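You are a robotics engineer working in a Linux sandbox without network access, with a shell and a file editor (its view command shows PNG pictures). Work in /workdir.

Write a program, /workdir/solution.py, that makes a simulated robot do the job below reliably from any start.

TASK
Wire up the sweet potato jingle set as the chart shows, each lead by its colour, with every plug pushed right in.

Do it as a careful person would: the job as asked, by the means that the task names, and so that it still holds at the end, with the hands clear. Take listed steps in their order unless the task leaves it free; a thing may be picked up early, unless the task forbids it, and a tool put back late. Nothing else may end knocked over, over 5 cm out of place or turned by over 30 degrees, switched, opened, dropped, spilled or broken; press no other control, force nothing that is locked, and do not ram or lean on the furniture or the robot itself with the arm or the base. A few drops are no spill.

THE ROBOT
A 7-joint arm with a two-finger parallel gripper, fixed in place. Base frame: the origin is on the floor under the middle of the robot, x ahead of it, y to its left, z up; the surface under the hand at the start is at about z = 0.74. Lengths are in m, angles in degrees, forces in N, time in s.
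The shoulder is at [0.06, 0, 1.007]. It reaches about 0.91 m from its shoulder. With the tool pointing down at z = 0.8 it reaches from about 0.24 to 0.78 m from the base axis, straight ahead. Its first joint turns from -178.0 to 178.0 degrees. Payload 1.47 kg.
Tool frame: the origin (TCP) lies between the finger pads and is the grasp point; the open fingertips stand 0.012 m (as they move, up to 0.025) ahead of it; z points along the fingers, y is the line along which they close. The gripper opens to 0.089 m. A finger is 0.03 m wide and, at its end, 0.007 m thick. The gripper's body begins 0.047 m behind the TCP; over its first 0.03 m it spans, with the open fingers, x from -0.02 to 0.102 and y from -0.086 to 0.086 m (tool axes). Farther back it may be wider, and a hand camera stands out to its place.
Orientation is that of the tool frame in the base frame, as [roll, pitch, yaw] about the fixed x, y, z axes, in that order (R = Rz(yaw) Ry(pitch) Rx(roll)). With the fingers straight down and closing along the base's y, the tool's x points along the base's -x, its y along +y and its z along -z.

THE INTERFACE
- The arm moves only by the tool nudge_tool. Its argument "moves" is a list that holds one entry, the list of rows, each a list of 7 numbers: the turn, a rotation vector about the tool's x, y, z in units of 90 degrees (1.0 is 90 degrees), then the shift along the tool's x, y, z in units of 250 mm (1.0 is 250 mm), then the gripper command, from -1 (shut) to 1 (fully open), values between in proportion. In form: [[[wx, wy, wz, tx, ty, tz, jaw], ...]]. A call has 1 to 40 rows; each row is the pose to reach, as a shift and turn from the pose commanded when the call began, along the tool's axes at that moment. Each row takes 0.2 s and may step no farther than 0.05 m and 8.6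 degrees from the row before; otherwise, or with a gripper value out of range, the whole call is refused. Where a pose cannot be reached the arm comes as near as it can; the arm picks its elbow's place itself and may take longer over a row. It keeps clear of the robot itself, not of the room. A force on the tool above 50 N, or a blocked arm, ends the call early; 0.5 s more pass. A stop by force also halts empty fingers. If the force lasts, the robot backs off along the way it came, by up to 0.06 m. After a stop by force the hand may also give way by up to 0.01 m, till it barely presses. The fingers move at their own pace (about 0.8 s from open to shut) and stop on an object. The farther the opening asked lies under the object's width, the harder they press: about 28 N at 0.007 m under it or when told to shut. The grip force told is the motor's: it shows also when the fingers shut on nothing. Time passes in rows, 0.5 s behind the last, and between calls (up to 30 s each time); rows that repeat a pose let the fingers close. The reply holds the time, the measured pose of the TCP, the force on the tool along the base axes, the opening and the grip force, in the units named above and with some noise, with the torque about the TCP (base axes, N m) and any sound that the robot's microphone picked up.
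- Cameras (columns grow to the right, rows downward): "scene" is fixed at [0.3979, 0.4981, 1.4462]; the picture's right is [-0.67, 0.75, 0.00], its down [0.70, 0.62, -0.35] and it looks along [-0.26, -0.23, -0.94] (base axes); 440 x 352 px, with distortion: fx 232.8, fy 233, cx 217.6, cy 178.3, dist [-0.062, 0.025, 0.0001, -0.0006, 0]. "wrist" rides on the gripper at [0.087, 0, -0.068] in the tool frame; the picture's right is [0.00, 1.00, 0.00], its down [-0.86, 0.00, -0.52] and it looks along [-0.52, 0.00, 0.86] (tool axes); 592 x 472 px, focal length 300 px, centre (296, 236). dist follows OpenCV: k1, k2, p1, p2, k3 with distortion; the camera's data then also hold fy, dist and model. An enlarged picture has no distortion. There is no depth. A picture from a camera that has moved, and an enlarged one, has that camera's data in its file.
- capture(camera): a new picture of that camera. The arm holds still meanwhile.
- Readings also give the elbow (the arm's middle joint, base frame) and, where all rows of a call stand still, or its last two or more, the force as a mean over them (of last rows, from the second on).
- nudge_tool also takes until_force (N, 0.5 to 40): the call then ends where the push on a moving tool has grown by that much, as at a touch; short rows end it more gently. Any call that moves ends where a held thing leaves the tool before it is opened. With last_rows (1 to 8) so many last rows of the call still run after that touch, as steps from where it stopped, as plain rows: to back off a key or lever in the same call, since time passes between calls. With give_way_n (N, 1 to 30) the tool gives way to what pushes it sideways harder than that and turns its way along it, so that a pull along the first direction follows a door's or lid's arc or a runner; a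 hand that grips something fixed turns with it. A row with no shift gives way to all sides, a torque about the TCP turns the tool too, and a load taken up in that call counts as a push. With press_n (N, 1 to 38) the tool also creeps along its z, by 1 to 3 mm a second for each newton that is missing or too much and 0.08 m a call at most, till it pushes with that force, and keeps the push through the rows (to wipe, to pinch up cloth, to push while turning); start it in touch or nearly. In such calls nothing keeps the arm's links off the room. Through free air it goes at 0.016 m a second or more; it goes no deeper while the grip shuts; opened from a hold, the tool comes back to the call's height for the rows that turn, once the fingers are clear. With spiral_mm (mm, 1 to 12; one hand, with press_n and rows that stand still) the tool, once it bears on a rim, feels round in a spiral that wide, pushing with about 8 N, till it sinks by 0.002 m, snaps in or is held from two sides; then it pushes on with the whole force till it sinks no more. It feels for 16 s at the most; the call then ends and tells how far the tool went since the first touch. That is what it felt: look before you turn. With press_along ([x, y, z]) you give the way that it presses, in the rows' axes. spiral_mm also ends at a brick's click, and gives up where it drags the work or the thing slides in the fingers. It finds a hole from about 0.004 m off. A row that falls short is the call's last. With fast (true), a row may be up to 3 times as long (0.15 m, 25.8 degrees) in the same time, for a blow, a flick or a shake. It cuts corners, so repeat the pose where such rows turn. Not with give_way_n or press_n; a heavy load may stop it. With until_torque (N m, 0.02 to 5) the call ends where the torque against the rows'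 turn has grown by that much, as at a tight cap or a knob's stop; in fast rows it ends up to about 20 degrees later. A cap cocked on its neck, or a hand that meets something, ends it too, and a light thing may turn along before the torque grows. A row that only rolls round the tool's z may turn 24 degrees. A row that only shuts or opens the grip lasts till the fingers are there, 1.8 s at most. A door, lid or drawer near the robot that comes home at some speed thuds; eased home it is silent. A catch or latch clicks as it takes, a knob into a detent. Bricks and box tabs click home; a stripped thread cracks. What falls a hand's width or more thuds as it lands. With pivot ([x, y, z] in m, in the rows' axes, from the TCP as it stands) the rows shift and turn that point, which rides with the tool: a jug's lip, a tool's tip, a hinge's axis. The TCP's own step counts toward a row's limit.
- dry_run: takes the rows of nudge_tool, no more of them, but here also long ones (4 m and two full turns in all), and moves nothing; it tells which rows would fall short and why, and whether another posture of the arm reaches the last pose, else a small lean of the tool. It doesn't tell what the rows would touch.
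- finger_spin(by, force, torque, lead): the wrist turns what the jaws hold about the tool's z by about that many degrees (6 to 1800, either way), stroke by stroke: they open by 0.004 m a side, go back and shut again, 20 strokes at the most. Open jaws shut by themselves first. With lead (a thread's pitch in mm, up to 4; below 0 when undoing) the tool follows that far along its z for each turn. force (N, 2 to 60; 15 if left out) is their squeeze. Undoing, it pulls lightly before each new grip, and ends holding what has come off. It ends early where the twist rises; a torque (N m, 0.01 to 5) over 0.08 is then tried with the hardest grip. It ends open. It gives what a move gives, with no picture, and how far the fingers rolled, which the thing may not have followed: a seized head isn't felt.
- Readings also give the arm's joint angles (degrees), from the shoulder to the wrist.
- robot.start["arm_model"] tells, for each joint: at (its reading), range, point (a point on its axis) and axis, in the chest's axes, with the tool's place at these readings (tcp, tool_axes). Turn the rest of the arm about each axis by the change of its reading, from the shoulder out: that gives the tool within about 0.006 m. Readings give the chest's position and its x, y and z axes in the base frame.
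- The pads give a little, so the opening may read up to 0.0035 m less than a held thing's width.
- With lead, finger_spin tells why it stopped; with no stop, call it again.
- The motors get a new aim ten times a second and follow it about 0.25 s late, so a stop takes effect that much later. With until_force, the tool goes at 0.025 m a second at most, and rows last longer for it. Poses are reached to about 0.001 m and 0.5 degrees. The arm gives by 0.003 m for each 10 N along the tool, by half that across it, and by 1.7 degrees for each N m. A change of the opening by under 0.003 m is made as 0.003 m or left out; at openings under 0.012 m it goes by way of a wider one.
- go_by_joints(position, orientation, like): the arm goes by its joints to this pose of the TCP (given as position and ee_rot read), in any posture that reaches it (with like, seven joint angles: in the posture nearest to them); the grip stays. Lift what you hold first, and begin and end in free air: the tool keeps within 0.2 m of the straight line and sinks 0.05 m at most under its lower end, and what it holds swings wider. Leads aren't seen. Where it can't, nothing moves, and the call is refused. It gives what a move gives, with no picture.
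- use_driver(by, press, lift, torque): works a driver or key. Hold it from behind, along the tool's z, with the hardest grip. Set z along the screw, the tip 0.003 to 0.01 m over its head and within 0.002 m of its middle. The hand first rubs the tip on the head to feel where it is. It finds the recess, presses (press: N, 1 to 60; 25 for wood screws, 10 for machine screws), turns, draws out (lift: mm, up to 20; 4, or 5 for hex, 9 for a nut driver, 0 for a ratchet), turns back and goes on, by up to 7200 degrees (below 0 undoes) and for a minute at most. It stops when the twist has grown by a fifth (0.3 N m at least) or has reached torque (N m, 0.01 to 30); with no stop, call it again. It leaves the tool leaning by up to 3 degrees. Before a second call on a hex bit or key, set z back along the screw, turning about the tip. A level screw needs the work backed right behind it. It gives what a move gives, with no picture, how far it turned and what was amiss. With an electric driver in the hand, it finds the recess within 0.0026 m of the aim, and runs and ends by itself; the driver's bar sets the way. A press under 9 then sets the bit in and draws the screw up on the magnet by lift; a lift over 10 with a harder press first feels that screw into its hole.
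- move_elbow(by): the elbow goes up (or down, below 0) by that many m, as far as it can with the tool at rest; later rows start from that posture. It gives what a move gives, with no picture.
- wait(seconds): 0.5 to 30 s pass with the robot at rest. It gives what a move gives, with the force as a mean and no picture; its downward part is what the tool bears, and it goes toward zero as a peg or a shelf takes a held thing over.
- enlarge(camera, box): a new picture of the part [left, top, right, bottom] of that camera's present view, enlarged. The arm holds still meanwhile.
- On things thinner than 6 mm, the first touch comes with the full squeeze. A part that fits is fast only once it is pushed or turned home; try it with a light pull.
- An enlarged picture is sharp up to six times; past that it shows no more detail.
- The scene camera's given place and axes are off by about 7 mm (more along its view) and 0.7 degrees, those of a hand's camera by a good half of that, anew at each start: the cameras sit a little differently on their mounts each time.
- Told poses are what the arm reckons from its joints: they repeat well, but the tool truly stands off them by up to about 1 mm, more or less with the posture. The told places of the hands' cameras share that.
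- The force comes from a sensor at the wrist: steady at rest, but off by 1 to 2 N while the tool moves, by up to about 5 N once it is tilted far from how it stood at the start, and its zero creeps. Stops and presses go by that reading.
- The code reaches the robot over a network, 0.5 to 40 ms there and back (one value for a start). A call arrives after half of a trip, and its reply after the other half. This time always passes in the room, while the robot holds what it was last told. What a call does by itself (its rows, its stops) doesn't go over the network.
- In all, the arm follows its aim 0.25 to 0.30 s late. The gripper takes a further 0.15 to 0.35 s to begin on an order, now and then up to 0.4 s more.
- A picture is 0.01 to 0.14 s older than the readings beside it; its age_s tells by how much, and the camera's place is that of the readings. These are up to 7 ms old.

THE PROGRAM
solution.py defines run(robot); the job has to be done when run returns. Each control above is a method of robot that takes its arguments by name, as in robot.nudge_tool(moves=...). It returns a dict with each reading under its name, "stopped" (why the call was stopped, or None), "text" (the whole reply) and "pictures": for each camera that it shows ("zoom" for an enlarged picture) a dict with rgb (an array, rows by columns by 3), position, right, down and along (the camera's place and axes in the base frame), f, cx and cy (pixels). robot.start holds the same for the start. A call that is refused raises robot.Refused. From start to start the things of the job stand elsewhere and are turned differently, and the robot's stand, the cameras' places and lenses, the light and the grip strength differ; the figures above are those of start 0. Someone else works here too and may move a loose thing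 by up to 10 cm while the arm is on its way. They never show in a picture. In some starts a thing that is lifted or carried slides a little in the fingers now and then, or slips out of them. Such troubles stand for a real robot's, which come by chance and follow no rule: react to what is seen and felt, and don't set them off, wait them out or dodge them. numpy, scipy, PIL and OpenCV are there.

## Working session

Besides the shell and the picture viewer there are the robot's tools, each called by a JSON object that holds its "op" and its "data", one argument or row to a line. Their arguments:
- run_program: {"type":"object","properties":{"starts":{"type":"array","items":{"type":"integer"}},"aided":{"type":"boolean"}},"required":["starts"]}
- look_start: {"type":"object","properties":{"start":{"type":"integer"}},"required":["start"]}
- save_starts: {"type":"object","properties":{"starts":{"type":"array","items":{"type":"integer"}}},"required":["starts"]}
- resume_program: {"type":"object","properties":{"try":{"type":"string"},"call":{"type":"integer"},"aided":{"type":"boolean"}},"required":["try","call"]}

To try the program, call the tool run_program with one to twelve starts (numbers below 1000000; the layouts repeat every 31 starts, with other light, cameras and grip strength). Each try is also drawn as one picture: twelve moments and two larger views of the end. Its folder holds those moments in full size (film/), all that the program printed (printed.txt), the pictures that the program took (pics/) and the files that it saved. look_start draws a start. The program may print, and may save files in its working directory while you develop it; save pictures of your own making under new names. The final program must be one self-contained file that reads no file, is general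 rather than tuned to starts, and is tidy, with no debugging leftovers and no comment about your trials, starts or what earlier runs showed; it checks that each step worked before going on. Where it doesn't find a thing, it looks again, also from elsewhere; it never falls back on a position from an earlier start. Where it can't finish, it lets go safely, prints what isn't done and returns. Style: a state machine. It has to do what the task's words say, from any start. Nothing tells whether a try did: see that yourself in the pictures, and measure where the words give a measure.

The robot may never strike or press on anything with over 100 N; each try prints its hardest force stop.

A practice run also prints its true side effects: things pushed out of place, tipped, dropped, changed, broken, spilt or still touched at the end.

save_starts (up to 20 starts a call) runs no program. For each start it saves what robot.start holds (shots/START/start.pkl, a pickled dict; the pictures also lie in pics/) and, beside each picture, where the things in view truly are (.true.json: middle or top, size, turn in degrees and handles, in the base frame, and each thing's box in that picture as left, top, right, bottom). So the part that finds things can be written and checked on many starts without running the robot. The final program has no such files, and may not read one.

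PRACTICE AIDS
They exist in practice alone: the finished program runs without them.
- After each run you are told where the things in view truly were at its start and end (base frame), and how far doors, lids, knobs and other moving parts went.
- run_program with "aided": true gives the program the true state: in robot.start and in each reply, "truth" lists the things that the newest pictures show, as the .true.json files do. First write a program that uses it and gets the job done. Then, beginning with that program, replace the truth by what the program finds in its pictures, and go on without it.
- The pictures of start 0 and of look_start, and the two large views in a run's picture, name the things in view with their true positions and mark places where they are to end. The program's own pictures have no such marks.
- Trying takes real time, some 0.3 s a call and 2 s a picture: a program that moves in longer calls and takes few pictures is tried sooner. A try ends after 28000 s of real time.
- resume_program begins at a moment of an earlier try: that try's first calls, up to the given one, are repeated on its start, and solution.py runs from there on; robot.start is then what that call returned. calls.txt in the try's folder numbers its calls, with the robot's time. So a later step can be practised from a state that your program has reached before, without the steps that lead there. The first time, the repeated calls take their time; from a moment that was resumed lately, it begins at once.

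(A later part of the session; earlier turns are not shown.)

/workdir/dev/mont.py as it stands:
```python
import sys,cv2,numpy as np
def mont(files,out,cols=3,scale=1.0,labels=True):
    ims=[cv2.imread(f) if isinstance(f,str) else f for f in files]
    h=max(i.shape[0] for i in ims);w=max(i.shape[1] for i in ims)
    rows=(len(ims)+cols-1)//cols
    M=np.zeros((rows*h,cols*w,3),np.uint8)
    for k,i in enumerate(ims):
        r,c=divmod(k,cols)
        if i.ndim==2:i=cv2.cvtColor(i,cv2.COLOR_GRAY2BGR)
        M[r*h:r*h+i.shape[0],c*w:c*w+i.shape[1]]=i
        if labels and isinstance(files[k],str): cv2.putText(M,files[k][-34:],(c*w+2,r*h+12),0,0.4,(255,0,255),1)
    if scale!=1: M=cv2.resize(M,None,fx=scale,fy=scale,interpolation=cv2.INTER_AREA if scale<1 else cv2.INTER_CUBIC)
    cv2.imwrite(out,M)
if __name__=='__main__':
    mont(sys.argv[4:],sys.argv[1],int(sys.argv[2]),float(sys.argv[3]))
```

View /tmp/m1.png

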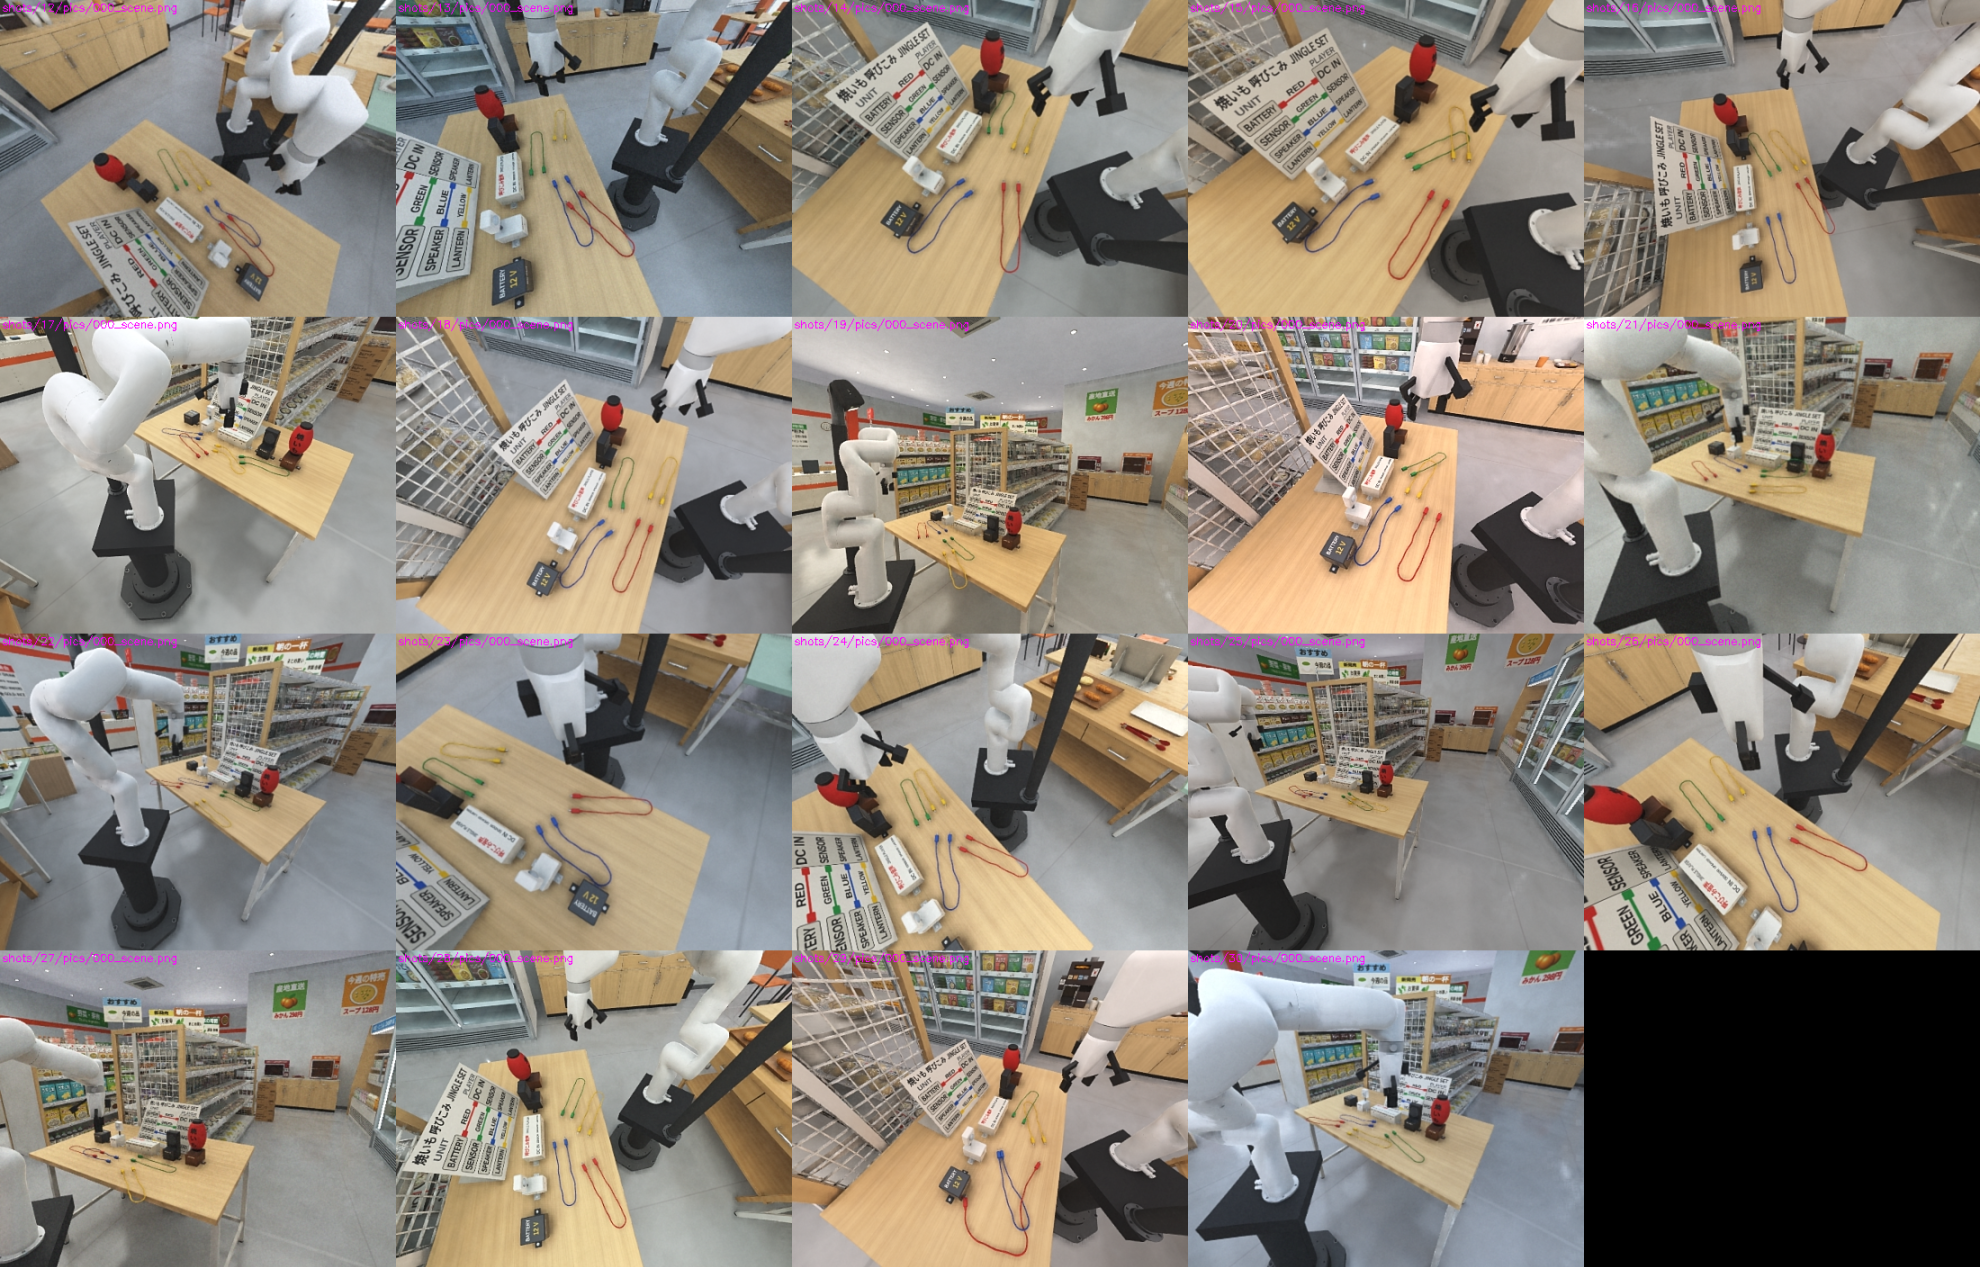

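```bash
cd /workdir; cat > dev/bp.py <<'E'
import pickle,numpy as np,cv2
d=pickle.load(open('shots/0/start.pkl','rb'))
p=d['pictures']['scene']
def bp(u,v,z):
    K=np.array([[p['f'],0,p['cx']],[0,p['fy'],p['cy']],[0,0,1]])
    x,y=cv2.undistortPoints(np.array([[[u,v]]],float),K,p['dist'])[0,0]
    r=p['right']*x+p['down']*y+p['along']
    return p['position']+r*(z-p['position'][2])/r[2]
for n,u,v,z in [('playerL',270,268,.79),('playerR',191,275,.79),('sensor',305,266,.78),('batt',355,262,.79),('spk',150,277,.78),('lant',98,280,.79),('edge',40,182,.74),('edge',398,164,.74)]:
    print(n,bp(u,v,z))
E
python3 dev/bp.py
cat > dev/base.py <<'E'
import numpy as np, cv2, pickle, time
from scipy.spatial.transform import Rotation as Rot

def tool_axes(heading, lean=0.0):
    h=np.radians(heading); l=np.radians(lean)
    f=np.array([np.cos(h),np.sin(h),0]); up=np.array([0,0,1.])
    z=np.sin(l)*f-np.cos(l)*up
    y=np.cross(up,f)
    return np.column_stack([np.cross(y,z),y,z])

class Arm:
    def __init__(s,robot):
        s.r=robot; s.last=robot.start; s.sync(); s.jaw=1.0; s.n=0
    def meas(s):
        return np.array(s.last['position']),Rot.from_euler('xyz',s.last['ee_rot'],degrees=True).as_matrix()
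    def sync(s):
        s.p,s.R=s.meas()
    def move(s,p,R=None,jaw=None,step=0.04,turn=8.0,hold=0,**kw):
        p=np.array(p,float); R=s.R if R is None else R
        if jaw is not None: s.jaw=jaw
        while True:
            d=s.R.T@(p-s.p); w=Rot.from_matrix(s.R.T@R).as_rotvec(degrees=True)
            n=max(1,int(np.ceil(max(np.linalg.norm(d)/step,np.linalg.norm(w)/turn))))
            m=min(n,40-hold)
            rows=[[*(w*k/n/90),*(d*k/n/.25),s.jaw] for k in range(1,m+1)]
            if m==n: rows+= [rows[-1]]*hold
            s.last=s.r.nudge_tool(moves=[[[float(x) for x in r] for r in rows]],**kw)
            s.p=s.p+s.R@d*m/n; s.R=s.R@Rot.from_rotvec(w*m/n,degrees=True).as_matrix()
            mp,mR=s.meas()
            print('move',np.round(s.p,4),'err mm',np.round((mp-s.p)*1e3,1),'deg',np.round(Rot.from_matrix(s.R.T@mR).as_rotvec(degrees=True),2),'F',s.last['force'],'w',s.last['width'],s.last['gripper_force'],'q',s.last['joint angles'],s.last['stopped'],list(s.last['pictures']),'t',s.last['t'])
            if s.last['stopped']:
                print(s.last['text']); s.sync(); break
            if m==n: break
        return s.last
    def snap(s,name,cam='wrist',box=None):
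        r=s.r.capture(camera=cam) if box is None else s.r.enlarge(camera=cam,box=box)
        pic=r['pictures'][cam if box is None else 'zoom']
        pic=dict(pic); pic['tcp']=s.meas(); pic['truth']=r.get('truth'); pic['text']=r['text']
        pickle.dump(pic,open(name+'.pkl','wb'))
        cv2.imwrite(name+'.png',pic['rgb'][:,:,::-1])
        return pic
E
cat dev/base.py > solution.py; cat >> solution.py <<'E'
def polar(r,a,z): return np.array([r*np.cos(np.radians(a)),r*np.sin(np.radians(a)),z])
def run(robot):
    a=Arm(robot)
    a.move(polar(.36,48,1.12),tool_axes(48,-15),hold=1)
    print(a.last['text'])
    a.snap('over')
    a.snap('overz',box=[0,0,592,472])
    a.snap('overz2',box=[148,100,444,336])
    a.move(polar(.36,48,1.0),tool_axes(48,20),hold=1)
    p=a.snap('front'); print(p['truth'])
    a.snap('sc','scene')
    for n,xy in [('player',(.385,.525)),('sensor',(.235,.66)),('batt',(.13,.745)),('spk',(.535,.385)),('lant',(.62,.28))]:
        h=np.degrees(np.arctan2(xy[1],xy[0])); h=48+(h-48)*.5
        f=polar(1,h,0)
        a.move(np.array([*xy,.83])-f*.08,tool_axes(h,15),hold=1)
        p=a.snap(n)
        print([t for t in p['truth'] if 'plug' not in t['name'] and 'lead' not in t['name']])
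        a.snap(n+'z',box=[196,200,396,360])
E
```

```text
playerL [0.31037023 0.60678308 0.79      ]
playerR [0.46219951 0.461852   0.79      ]
sensor [0.24207206 0.67751292 0.78      ]
batt [0.14582077 0.77325894 0.79      ]
spk [0.5404379  0.38346426 0.78      ]
lant [0.63694095 0.28859329 0.79      ]
edge [ 0.60030171 -0.10968018  0.74      ]
edge [-0.25163805  0.74752405  0.74      ]
```

{"op": "run_program", "data": {
  "starts": [0],
  "aided": true
}}

```text
start 0: the program ran to its end; ended at 15 s after 22 calls; force stops 0; side effects: none; picture: runs/004_start0/film.png
truly, at the start (base frame, m): red lead middle [0.062, 0.629, 0.743]; red plug middle [0.109, 0.493, 0.747], turned -151.0 degrees; red plug middle [0.155, 0.518, 0.747], turned -151.0 degrees; green lead middle [0.548, 0.313, 0.743]; green plug middle [0.419, 0.359, 0.747], turned 75.0 degrees; green plug middle [0.433, 0.41, 0.747], turned 75.0 degrees; blue lead middle [0.16, 0.653, 0.743]; blue plug middle [0.253, 0.539, 0.747], turned -131.0 degrees; blue plug middle [0.287, 0.578, 0.747], turned -131.0 degrees; yellow lead middle [0.462, 0.134, 0.743]; yellow plug middle [0.365, 0.241, 0.747], turned 32.0 degrees; yellow plug middle [0.41, 0.269, 0.747], turned 32.0 degrees
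truly, at the end (base frame, m): red lead middle [0.062, 0.629, 0.743]; red plug middle [0.109, 0.493, 0.747], turned -151.0 degrees; red plug middle [0.155, 0.518, 0.747], turned -151.0 degrees; green lead middle [0.548, 0.313, 0.743]; green plug middle [0.419, 0.359, 0.747], turned 75.0 degrees; green plug middle [0.433, 0.41, 0.747], turned 75.0 degrees; blue lead middle [0.16, 0.653, 0.743]; blue plug middle [0.253, 0.539, 0.747], turned -131.0 degrees; blue plug middle [0.287, 0.578, 0.747], turned -131.0 degrees; yellow lead middle [0.462, 0.134, 0.743]; yellow plug middle [0.365, 0.241, 0.747], turned 32.0 degrees; yellow plug middle [0.41, 0.269, 0.747], turned 32.0 degrees
.747}, {'name': 'green plug', 'centre': [0.419, 0.359, 0.747], 'size': [0.014, 0.014, 0.052], 'yaw': 75.0, 'tilt': 90, 'foot_top_z': [0.74, 0.754]}, {'name': 'green plug', 'centre': [0.433, 0.41, 0.747], 'size': [0.014, 0.014, 0.052], 'yaw': 75.0, 'tilt': 90, 'foot_top_z': [0.74, 0.754]}, {'name': 'blue lead', 'centre': [0.16, 0.653, 0.743], 'corners': [[0.071, 0.711, 0.742], [0.235, 0.555, 0.747], [0.268, 0.594, 0.747], [0.093, 0.736, 0.742]], 'top_z': 0.747}, {'name': 'blue plug', 'centre': [0.253, 0.539, 0.747], 'size': [0.014, 0.014, 0.052], 'yaw': -131.0, 'tilt': 90, 'foot_top_z': [0.74, 0.754]}, {'name': 'blue plug', 'centre': [0.287, 0.578, 0.747], 'size': [0.014, 0.014, 0.052], 'yaw': -131.0, 'tilt': 90, 'foot_top_z': [0.74, 0.754]}, {'name': 'yellow lead', 'centre': [0.462, 0.134, 0.743], 'corners': [[0.497, 0.04, 0.742], [0.53, 0.057, 0.742], [0.421, 0.25, 0.747], [0.377, 0.223, 0.747]], 'top_z': 0.747}, {'name': 'yellow plug', 'centre': [0.365, 0.241, 0.747], 'size': [0.014, 0.014, 0.048], 'yaw': 32.0, 'tilt': 90, 'foot_top_z': [0.74, 0.754]}, {'name': 'yellow plug', 'centre': [0.41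, 0.269, 0.747], 'size': [0.014, 0.014, 0.048], 'yaw': 32.0, 'tilt': 90, 'foot_top_z': [0.74, 0.754]}]
move [0.3345 0.4629 0.83  ] err mm [ 0.6  0.1 -0.6] deg [-0.01  0.1  -0.03] F [-0.1, -0.2, -0.3] w 0.0888 0.1 q [79.5, 17.3, -19.6, 126.2, 7.8, 23.0, -176.2] None [] t 6.2
[{'name': 'wiring chart', 'centre': [0.565, 0.7, 0.873], 'size': [0.42, 0.193, 0.265], 'yaw': -41.0, 'tilt': 0, 'foot_top_z': [0.74, 1.005]}]
move [0.194  0.5913 0.83  ] err mm [-0.   0.  -0.6] deg [0.1 0.1 0. ] F [-0.1, -0.2, -0.4] w 0.0888 0.1 q [88.4, 27.5, -10.9, 109.3, -0.4, 29.6, -159.5] None [] t 8.1
[{'name': 'wiring chart', 'centre': [0.565, 0.7, 0.873], 'size': [0.42, 0.193, 0.265], 'yaw': -41.0, 'tilt': 0, 'foot_top_z': [0.74, 1.005]}]
move [0.095  0.6731 0.83  ] err mm [-0.2 -0.1  0.3] deg [0.04 0.2  0.15] F [-0.1, -0.2, -0.4] w 0.0888 0.0 q [95.4, 39.3, -8.7, 89.1, -1.3, 38.5, -153.6] None [] t 9.7
[]
move [0.4754 0.3316 0.83  ] err mm [ 0.4 -0.6  0. ] deg [ 0.17 -0.1  -0.13] F [-0.3, -0.1, -0.4] w 0.0888 0.1 q [19.4, 15.9, 18.5, 128.0, -10.0, 22.1, -176.6] None [] t 13.1
[{'name': 'wiring chart', 'centre': [0.565, 0.7, 0.873], 'size': [0.42, 0.193, 0.265], 'yaw': -41.0, 'tilt': 0, 'foot_top_z': [0.74, 1.005]}]
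move [0.5554 0.2328 0.83  ] err mm [ 0.5 -0.1  0.1] deg [-0.26 -0.1   0.15] F [-0.3, 0.0, -0.7] w 0.0888 0.1 q [-14.9, 22.9, 39.3, 123.3, -23.5, 25.6, -175.7] None [] t 14.9
[]
```

```bash
cd /workdir; ls runs/004_start0 runs/004_start0/*/ ; head -c 1800 runs/004_start0/printed.txt; cat runs/004_start0/calls.txt | cut -c1-150| head; cd runs/004_start0; python3 ../../dev/mont.py /tmp/m1.png 2 1 over.png overz.png overz2.png front.png; python3 -c "
import pickle
for n in ['over','overz','overz2','playerz']:
    p=pickle.load(open(n+'.pkl','rb')); print({k:(v if k!='rgb' else v.shape) for k,v in p.items() if k not in('truth','tcp')})"
```

```text
runs/004_start0:
batt.pkl
batt.png
battz.pkl
battz.png
calls.txt
film
film.png
front.pkl
front.png
lant.pkl
lant.png
lantz.pkl
lantz.png
over.pkl
over.png
overz.pkl
overz.png
overz2.pkl
overz2.png
pics
player.pkl
player.png
playerz.pkl
playerz.png
printed.txt
sc.pkl
sc.png
sensor.pkl
sensor.png
sensorz.pkl
sensorz.png
solution.py
spk.pkl
spk.png
spkz.pkl
spkz.png

runs/004_start0/film/:
00_0s.png
01_0s.png
02_4s.png
03_4s.png
04_4s.png
05_10s.png
06_10s.png
07_15s.png
08_15s.png
09_15s.png
10_15s.png
11_15s.png

runs/004_start0/pics/:
000_scene.json
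000_scene.png
000_wrist.json
000_wrist.png
002_wrist.json
002_wrist.png
003_zoom.json
003_zoom.png
004_zoom.json
004_zoom.png
006_wrist.json
006_wrist.png
007_scene.json
007_scene.png
009_wrist.json
009_wrist.png
010_zoom.json
010_zoom.png
012_wrist.json
012_wrist.png
013_zoom.json
013_zoom.png
016_wrist.json
016_wrist.png
017_zoom.json
017_zoom.png
019_wrist.json
019_wrist.png
020_zoom.json
020_zoom.png
023_wrist.json
023_wrist.png
024_zoom.json
024_zoom.png
move [0.2409 0.2675 1.12  ] err mm [-0.3 -0.8  0. ] deg [-0.25 -0.1   0.19] F [0.3, 0.5, -0.2] w 0.0888 0.0 q [79.9, -17.6, -20.6, 106.6, -2.6, 104.4, -167.2] None [] t 2.2
t: 2.2
position: [0.2406, 0.2667, 1.12]
ee_rot: [179.8, -14.9, -132.2]
force: [0.3, 0.5, -0.2]
torque: [-0.09, 0.04, 0.0]
width: 0.0888
gripper_force: 0.0
joint angles: [79.9, -17.6, -20.6, 106.6, -2.6, 104.4, -167.2]
elbow: [0.0709, -0.0441, 1.3012]
joints allow a turn about the tool's z of: [350.0, -10.0]
chest position: [-0.0002, 0.0, 1.0071]
chest axes: [[1.0, 0.0, 0.0], [0.0, 1.0, 0.0], [0.0, 0.0, 1.0]]
move [0.2409 0.2675 1.    ] err mm [ 0.2 -0.1 -0.2] deg [ 0. -0. -0.] F [0.0, 0.1, -0.2] w 0.0888 0.2 q [74.8, -49.1, -14.3, 155.8, -19.9, 54.2, -155.4] None [] t 4.0
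[{'name': 'red lead', 'centre': [0.062, 0.629, 0.743], 'corners': [[0.099, 0.512, 0.747], [0.144, 0.537, 0.747], [0.027, 0.729, 0.742], [-0.003, 0.71, 0.742]], 'top_z': 0.747}, {'name': 'red plug', 'centre': [0.109, 0.493, 0.747], 'size': [0.014, 0.014, 0.048], 'yaw': -151.0, 'tilt': 90, 'foot_top_z': [0.74, 0.754]}, {'name': 'red plug', 'centre': [0.155, 0.518, 0.747], 'size': [0.014, 0.014, 0.048], 'yaw': -151.0, 'tilt': 90, 'foot_top_z': [0.74, 0.754]}, {'name': 'green lead', 'centre': [0.548, 0.313, 0.743], 'corners': [[0.442, 0.353, 0.747], [0.618, 0.235, 0.742], [0.64, 0.269, 0.742], [0.456, 0.403, 0.747]], 'top_z': 0.747}, {'name': 'green plug', 'centre': [0.419, 0.359, 0.747], 'size': [0.014, 0.014, 0.052], 'yaw': 75.0, 'tilt': 90, 'foot_top_z': [0.74, 0.754]}, {'name': 'green plug', 'centre': [0.433, 0.41, 0.747], 'size': [0.014, 0.014, 0.052], 'yaw': 75.0, 'tilt': 90, 'foot_top_z': [0.74, 0.754]}, {'name': 'blue lead', 'centre': [0.16, 0.653, 0.743], 'corners': [[0.071, 0.711, 0.742], [0.235, 0.555, 0.747], [0.268, 0.594, 1 2.2 s nudge_tool
2 2.2 s capture
3 2.2 s enlarge
4 2.2 s enlarge
5 4.0 s nudge_tool
6 4.0 s capture
7 4.0 s capture
8 6.2 s nudge_tool
9 6.2 s capture
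10 6.2 s enlarge
{'position': array([0.1965, 0.2171, 1.2068]), 'right': array([-0.7406,  0.6719,  0.0035]), 'down': array([0.646 , 0.7105, 0.2792]), 'along': array([ 0.1851,  0.209 , -0.9603]), 'f': 300.3, 'cx': 296.0, 'cy': 236.0, 'age_s': 0.039, 'rgb': (472, 592, 3), 'text': 'taken'}
{'position': array([0.1965, 0.2172, 1.2068]), 'right': array([-0.7406,  0.6719,  0.0034]), 'down': array([0.646 , 0.7105, 0.2792]), 'along': array([ 0.1852,  0.2088, -0.9603]), 'f': 300.3, 'cx': 296.0, 'cy': 236.0, 'age_s': 0.026, 'rgb': (472, 592, 3), 'text': '1.00 times; it has an f, cx and cy of its own'}
{'position': array([0.1965, 0.2172, 1.2068]), 'right': array([-0.7406,  0.6719,  0.0032]), 'down': array([0.646 , 0.7106, 0.2791]), 'along': array([ 0.1853,  0.2087, -0.9603]), 'f': 600.5, 'cx': 296.0, 'cy': 272.0, 'age_s': 0.022, 'rgb': (472, 592, 3), 'text': '2.00 times; it has an f, cx and cy of its own'}
{'position': array([0.2719, 0.3843, 0.8717]), 'right': array([-7.764e-01,  6.303e-01,  6.000e-04]), 'down': array([0.438 , 0.5388, 0.7195]), 'along': array([ 0.4531,  0.559 , -0.6945]), 'f': 885.8, 'cx': 296.0, 'cy': 106.2, 'age_s': 0.041, 'rgb': (472, 592, 3), 'text': '2.95 times; it has an f, cx and cy of its own'}
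```

View /tmp/m1.png

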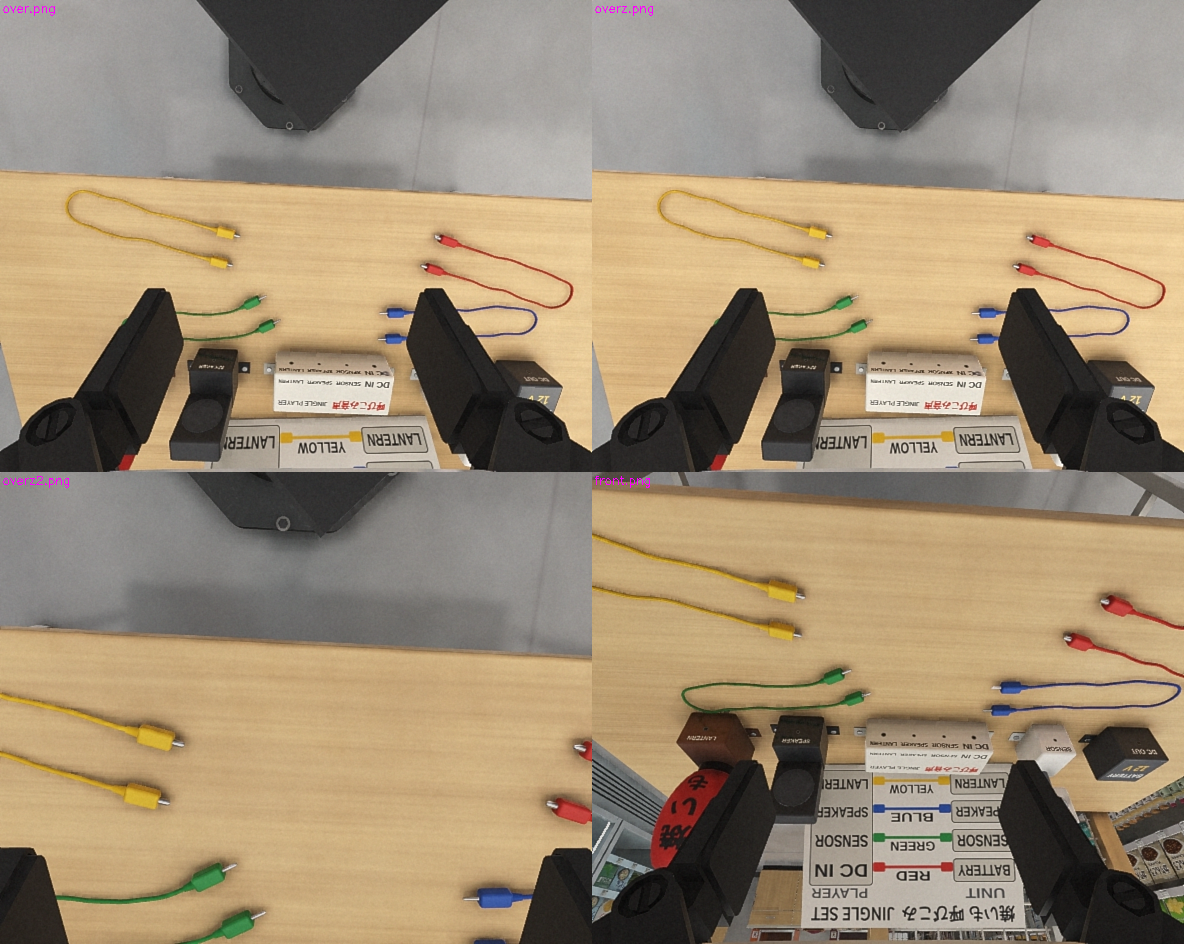

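```bash
cd /workdir/runs/004_start0; python3 -c "
import sys;sys.path.insert(0,'../../dev')
from mont import *
ims=[cv2.imread(n+'.png')[::-1,::-1] for n in ['player','sensor','batt','spk','lant','playerz','battz','spkz','lantz']]
mont(ims,'/tmp/m1.png',3)"
```

```text
(no output)
```

View /tmp/m1.png

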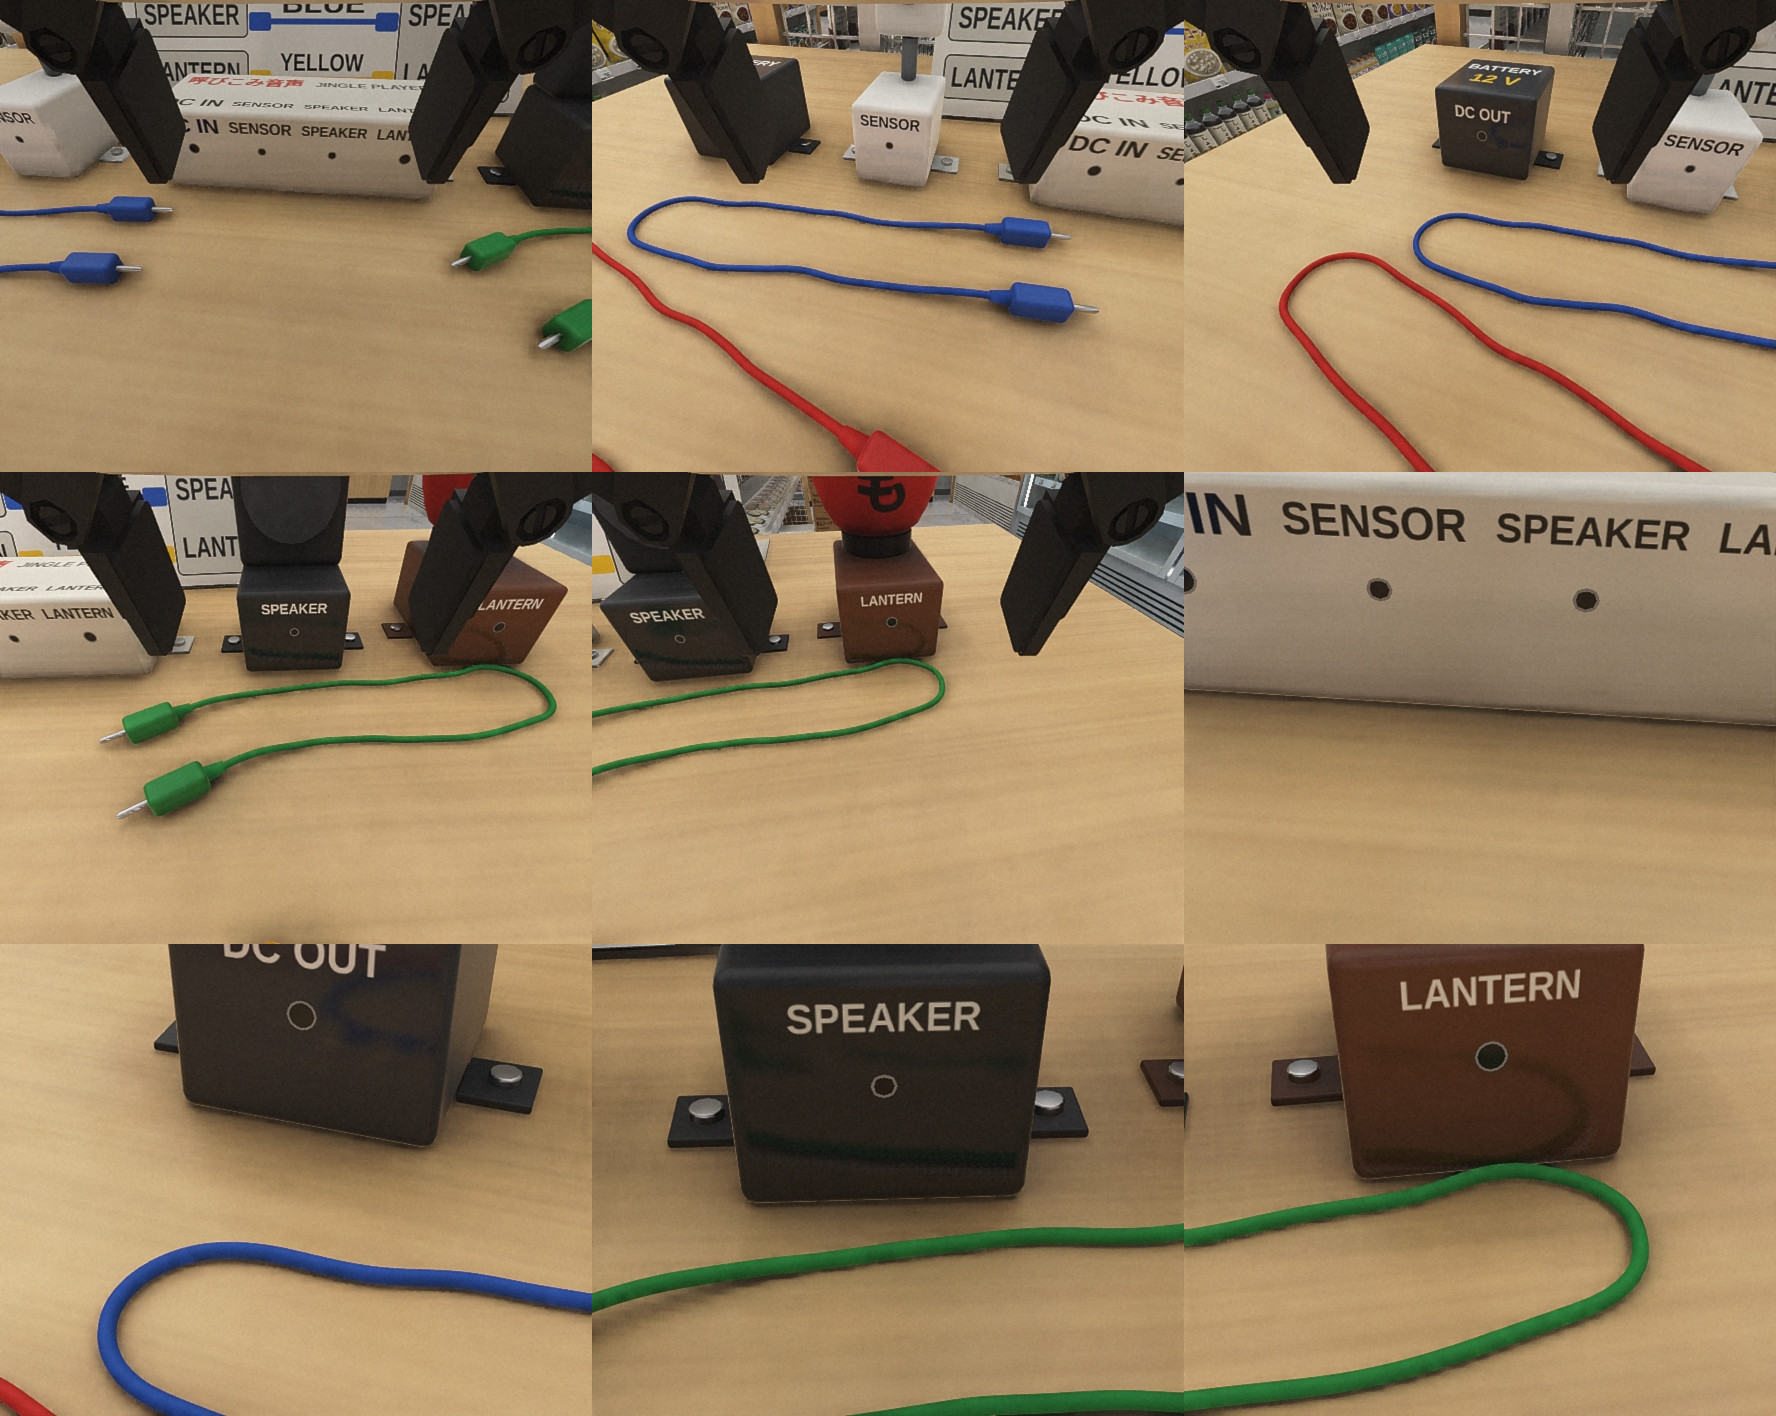

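View /workdir/runs/004_start0/film.png

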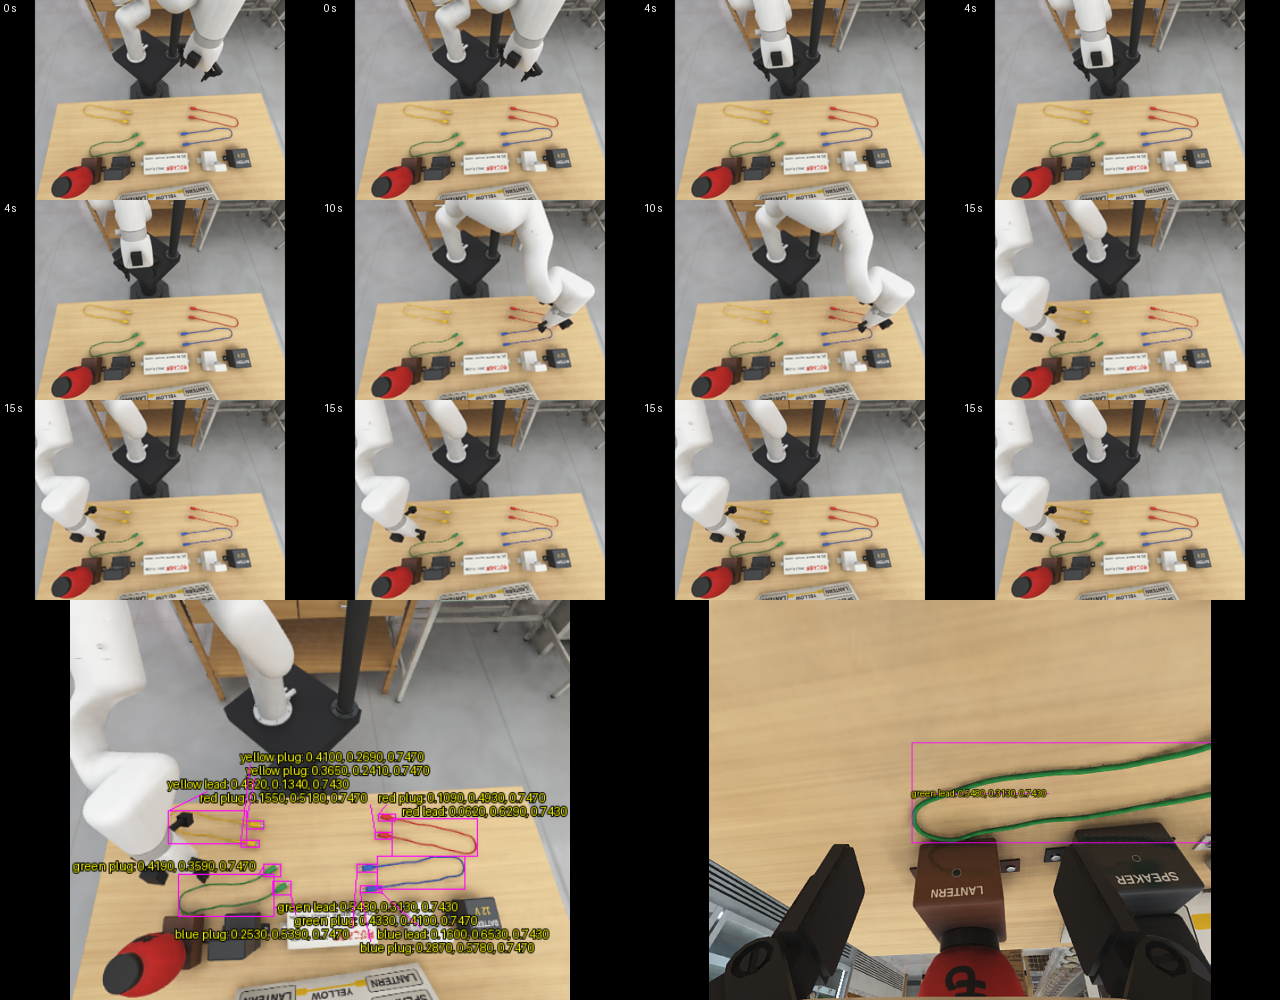

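```bash
cd /workdir; cat > dev/base.py <<'E'
import numpy as np, cv2, pickle, time
from scipy.spatial.transform import Rotation as Rot
UP=np.array([0,0,1.])
def way(h): return np.array([np.cos(np.radians(h)),np.sin(np.radians(h)),0.])
def polar(r,a,z): return way(a)*r+UP*z
def tool_axes(heading, lean=0.0):
    l=np.radians(lean); f=way(heading)
    z=np.sin(l)*f-np.cos(l)*UP; x=np.cos(l)*f+np.sin(l)*UP
    return np.column_stack([x,np.cross(z,x),z])

class Arm:
    def __init__(s,robot):
        s.r=robot; s.last=robot.start; s.h=90; s.sync(); s.jaw=1.0 if s.last['width']>.08 else (-1. if s.last['gripper_force']>5 else s.last['width']/.0888*2-1); s.n=0
    def meas(s):
        return np.array(s.last['position']),Rot.from_euler('xyz',s.last['ee_rot'],degrees=True).as_matrix()
    def sync(s):
        s.p,s.R=s.meas()
        y=s.R[:,1]; h=np.degrees(np.arctan2(y[0],-y[1])); s.h+= (h-s.h+180)%360-180
        s.l=np.degrees(np.arctan2(s.R[2,0],-s.R[2,2]))
    def move(s,p=None,h=None,l=None,w=None,step=0.04,turn=8.0,hold=0,show=False,**kw):
        p=s.p if p is None else np.array(p,float); h=s.h if h is None else h; l=s.l if l is None else l
        if w is not None: s.jaw=float(np.clip(w/.0888*2-1,-1,1))
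        while True:
            n=max(1,int(np.ceil(max(np.linalg.norm(p-s.p)/step,np.hypot(h-s.h,l-s.l)/turn))))
            m=min(n,40-hold); rows=[]
            for k in range(1,m+1):
                pk=s.p+(p-s.p)*k/n; hk=s.h+(h-s.h)*k/n; lk=s.l+(l-s.l)*k/n; Rk=tool_axes(hk,lk)
                rows.append([*(Rot.from_matrix(s.R.T@Rk).as_rotvec(degrees=True)/90),*(s.R.T@(pk-s.p)/.25),s.jaw])
            if m==n: rows+= [rows[-1]]*hold
            t0=time.time()
            s.last=s.r.nudge_tool(moves=[[[float(x) for x in r] for r in rows]],**kw)
            s.p,s.h,s.l,s.R=pk,hk,lk,Rk
            mp,mR=s.meas()
            print('move',np.round(s.p,4),'err',np.round((mp-s.p)*1e3,1),np.round(Rot.from_matrix(s.R.T@mR).as_rotvec(degrees=True),2),'F',s.last['force'],'w',s.last['width'],s.last['gripper_force'],'q',[round(q) for q in s.last['joint angles']],s.last['stopped'],'t',s.last['t'],'real %.1f'%(time.time()-t0))
            if show or s.last['stopped']: print(' | '.join(x for x in s.last['text'].split('\n') if x.split(':')[0] not in('t','position','ee_rot','force','width','gripper_force','joint angles','elbow','chest position','chest axes')))
            if s.last['stopped']:
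                s.sync(); break
            if m==n: break
        return s.last
    def snap(s,name,cam='wrist',box=None):
        r=s.r.capture(camera=cam) if box is None else s.r.enlarge(camera=cam,box=[int(b) for b in box])
        pic=r['pictures'][cam if box is None else 'zoom']
        pic=dict(pic); pic['tcp']=s.meas(); pic['truth']=r.get('truth'); pic['text']=r['text']; pic['width']=s.last['width']; pic['keys']=list(r)
        pickle.dump(pic,open(name+'.pkl','wb'))
        cv2.imwrite(name+'.png',pic['rgb'][:,:,::-1])
        return pic
    def scene_zoom(s,name,p,size=.3):
        c=s.scene if hasattr(s,'scene') else s.r.capture(camera='scene')['pictures']['scene']; s.scene=c
        d=p-c['position']; z=d@c['along']; u=c['cx']+c['f']*(d@c['right'])/z; v=c['cy']+c['f']*(d@c['down'])/z; hw=max(37,c['f']*size/z/2)
        u=np.clip(u,hw,440-hw); v=np.clip(v,hw*.8,352-hw*.8)
        return s.snap(name,'scene',[u-hw,v-hw*.8,u+hw,v+hw*.8])
E
cat dev/base.py > solution.py; cat >> solution.py <<'E'
def run(robot):
    a=Arm(robot)
    a.move(polar(.45,55,1.0),55,0,hold=1)
    a.move(polar(.45,55,.86),55,0,hold=1)
    for w in [.0888,.06,.03,.02,.014,0]:
        a.move(w=w,hold=3); p=a.snap('fing%02d'%(w*1000)); print(p['keys'])
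        if w in(.03,.014): a.snap('fingz%02d'%(w*1000),box=[176,220,416,412])
    a.move(polar(.45,55,.95),55,0,w=.02)
    a.move(polar(.45,70,.95),138,60,hold=1)
    a.scene_zoom('prof0',a.p-a.R[:,2]*.1,.4)
    # side-on profile: roll the hand about its z
    for k in range(2):
        a.last=robot.nudge_tool(moves=[[[0,0,(1 if k==0 else -1)*(i+1)/12*70/90,0,0,0,a.jaw] for i in range(12)]])
        print(a.last['text'])
        if k==0:
            mp,mR=a.meas(); a.scene_zoom('prof1',mp-mR[:,2]*.1,.4); a.scene_zoom('prof2',mp-mR[:,2]*.03+mR[:,0]*.03,.2)
    a.move(polar(.5,55,.95),55,30,w=.0888)
    a.snap('survey')
    for n,xy,h in [('batt',(.135,.755),68),('sensor',(.235,.66),58),('player',(.385,.525),47),('spk',(.535,.385),42),('lant',(.62,.28),33)]:
        f=way(h)
        a.move(np.array([*xy,.82])-f*.12,h,60,hold=2)
        a.snap(n+'A'); a.snap(n+'Az',box=[148,60,444,296])
        a.move(np.array([*xy,.90])-way(h+15)*.17,h+15,65,hold=2)
        a.snap(n+'B'); a.snap(n+'Bz',box=[148,100,444,336])
E
```

```text
(no output)
```

{"op": "run_program", "data": {
  "starts": [0],
  "aided": true
}}

```text
start 0: the program ran to its end; ended at 50 s after 56 calls; force stops 0; side effects: none; picture: runs/005_start0/film.png
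truly, at the start (base frame, m): red lead middle [0.062, 0.629, 0.743]; red plug middle [0.109, 0.493, 0.747], turned -151.0 degrees; red plug middle [0.155, 0.518, 0.747], turned -151.0 degrees; green lead middle [0.548, 0.313, 0.743]; green plug middle [0.419, 0.359, 0.747], turned 75.0 degrees; green plug middle [0.433, 0.41, 0.747], turned 75.0 degrees; blue lead middle [0.16, 0.653, 0.743]; blue plug middle [0.253, 0.539, 0.747], turned -131.0 degrees; blue plug middle [0.287, 0.578, 0.747], turned -131.0 degrees; yellow lead middle [0.462, 0.134, 0.743]; yellow plug middle [0.365, 0.241, 0.747], turned 32.0 degrees; yellow plug middle [0.41, 0.269, 0.747], turned 32.0 degrees
truly, at the end (base frame, m): red lead middle [0.062, 0.629, 0.743]; red plug middle [0.109, 0.493, 0.747], turned -151.0 degrees; red plug middle [0.155, 0.518, 0.747], turned -151.0 degrees; green lead middle [0.548, 0.313, 0.743]; green plug middle [0.419, 0.359, 0.747], turned 75.0 degrees; green plug middle [0.433, 0.41, 0.747], turned 75.0 degrees; blue lead middle [0.16, 0.653, 0.743]; blue plug middle [0.253, 0.539, 0.747], turned -131.0 degrees; blue plug middle [0.287, 0.578, 0.747], turned -131.0 degrees; yellow lead middle [0.462, 0.134, 0.743]; yellow plug middle [0.365, 0.241, 0.747], turned 32.0 degrees; yellow plug middle [0.41, 0.269, 0.747], turned 32.0 degrees
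7.3, 58.1]
force: [-0.6, -0.2, -0.8]
torque: [0.09, 0.04, -0.08]
width: 0.0201
gripper_force: 0.1
joint angles: [122.2, -16.3, -66.3, 142.3, 60.6, 53.5, -54.5]
elbow: [0.134, -0.0271, 1.2939]
joints allow a turn about the tool's z of: [230.0, -210.0]
chest position: [-0.0002, 0.0, 1.0071]
chest axes: [[1.0, 0.0, 0.0], [0.0, 1.0, 0.0], [0.0, 0.0, 1.0]]
t: 26.7
position: [0.154, 0.4228, 0.9498]
ee_rot: [-179.6, -60.1, 137.8]
force: [-0.7, -0.4, -0.4]
torque: [0.05, -0.02, -0.08]
width: 0.0201
gripper_force: 0.1
joint angles: [130.8, -24.4, -73.2, 143.0, 53.0, 47.1, -119.6]
elbow: [0.1679, -0.0481, 1.2801]
joints allow a turn about the tool's z of: [300.0, -140.0]
chest position: [-0.0002, 0.0, 1.0071]
chest axes: [[1.0, 0.0, 0.0], [0.0, 1.0, 0.0], [0.0, 0.0, 1.0]]
move [0.2868 0.4096 0.95  ] err [-0.4  0.1  0. ] [-0.1  -0.1  -0.35] F [-0.7, -0.1, -0.6] w 0.0884 0.0 q [40, -16, 22, 148, 6, 17, 3] None t 29.7 real 1.9
move [0.09   0.6437 0.82  ] err [-0.4  0.1 -0.4] [-0.16  0.1   0.15] F [-1.0, -0.3, -0.8] w 0.0884 0.1 q [60, 36, 34, 115, -136, 41, 136] None t 33.1 real 2.0
move [0.1143 0.5863 0.9   ] err [ 0.5 -0.1 -0.6] [-0.02 -0.1  -0.08] F [-1.1, -0.6, -1.0] w 0.0884 0.2 q [41, 17, 44, 127, -168, 26, 158] None t 34.7 real 0.9
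move [0.1714 0.5582 0.82  ] err [ 0.1 -0.5  0.1] [-0.01 -0.2  -0.05] F [-1.7, -0.1, -0.9] w 0.0884 0.1 q [48, 25, 37, 131, -138, 44, 145] None t 36.5 real 1.0
move [0.1853 0.4974 0.9   ] err [ 0.4 -0.4 -0.1] [-0.05  0.    0.21] F [-1.0, -0.6, -1.0] w 0.0884 0.0 q [35, 0, 42, 143, -173, 28, 176] None t 38.1 real 0.9
move [0.3032 0.4372 0.82  ] err [-0.1  0.3 -0.3] [ 0.09 -0.   -0.05] F [-1.0, 0.1, -0.8] w 0.0884 0.0 q [30, 14, 34, 144, -151, 40, 159] None t 39.9 real 1.0
move [0.3052 0.3749 0.9   ] err [-0.2  0.   0.4] [-0.14  0.1  -0.17] F [-1.3, -0.1, -0.9] w 0.0884 0.1 q [-55, 80, 86, 160, -155, 42, 78] None t 43.2 real 1.8
move [0.4458 0.3047 0.82  ] err [-0.  -0.3  0.3] [ 0.07  0.2  -0.1 ] F [-1.2, 0.2, -1.0] w 0.0884 0.0 q [-59, 82, 74, 148, -162, 46, 82] None t 45.2 real 1.1
move [0.4424 0.2424 0.9   ] err [-0.2  0.8  0.5] [-0.28 -0.    0.08] F [-1.3, -0.2, -0.8] w 0.0884 0.0 q [-76, 70, 81, 146, -151, 10, 69] None t 46.8 real 0.9
move [0.5194 0.2146 0.82  ] err [ 0.  -0.1  0.1] [ 0. -0. -0.] F [-1.0, 0.4, -0.9] w 0.0884 0.1 q [-70, 81, 74, 143, -160, 39, 80] None t 48.6 real 1.0
move [0.5062 0.1537 0.9   ] err [0.1 0.  0.6] [-0.2  0.  -0. ] F [-1.1, 0.3, -1.0] w 0.0884 0.1 q [-84, 68, 79, 139, -149, 4, 68] None t 50.2 real 0.9
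```

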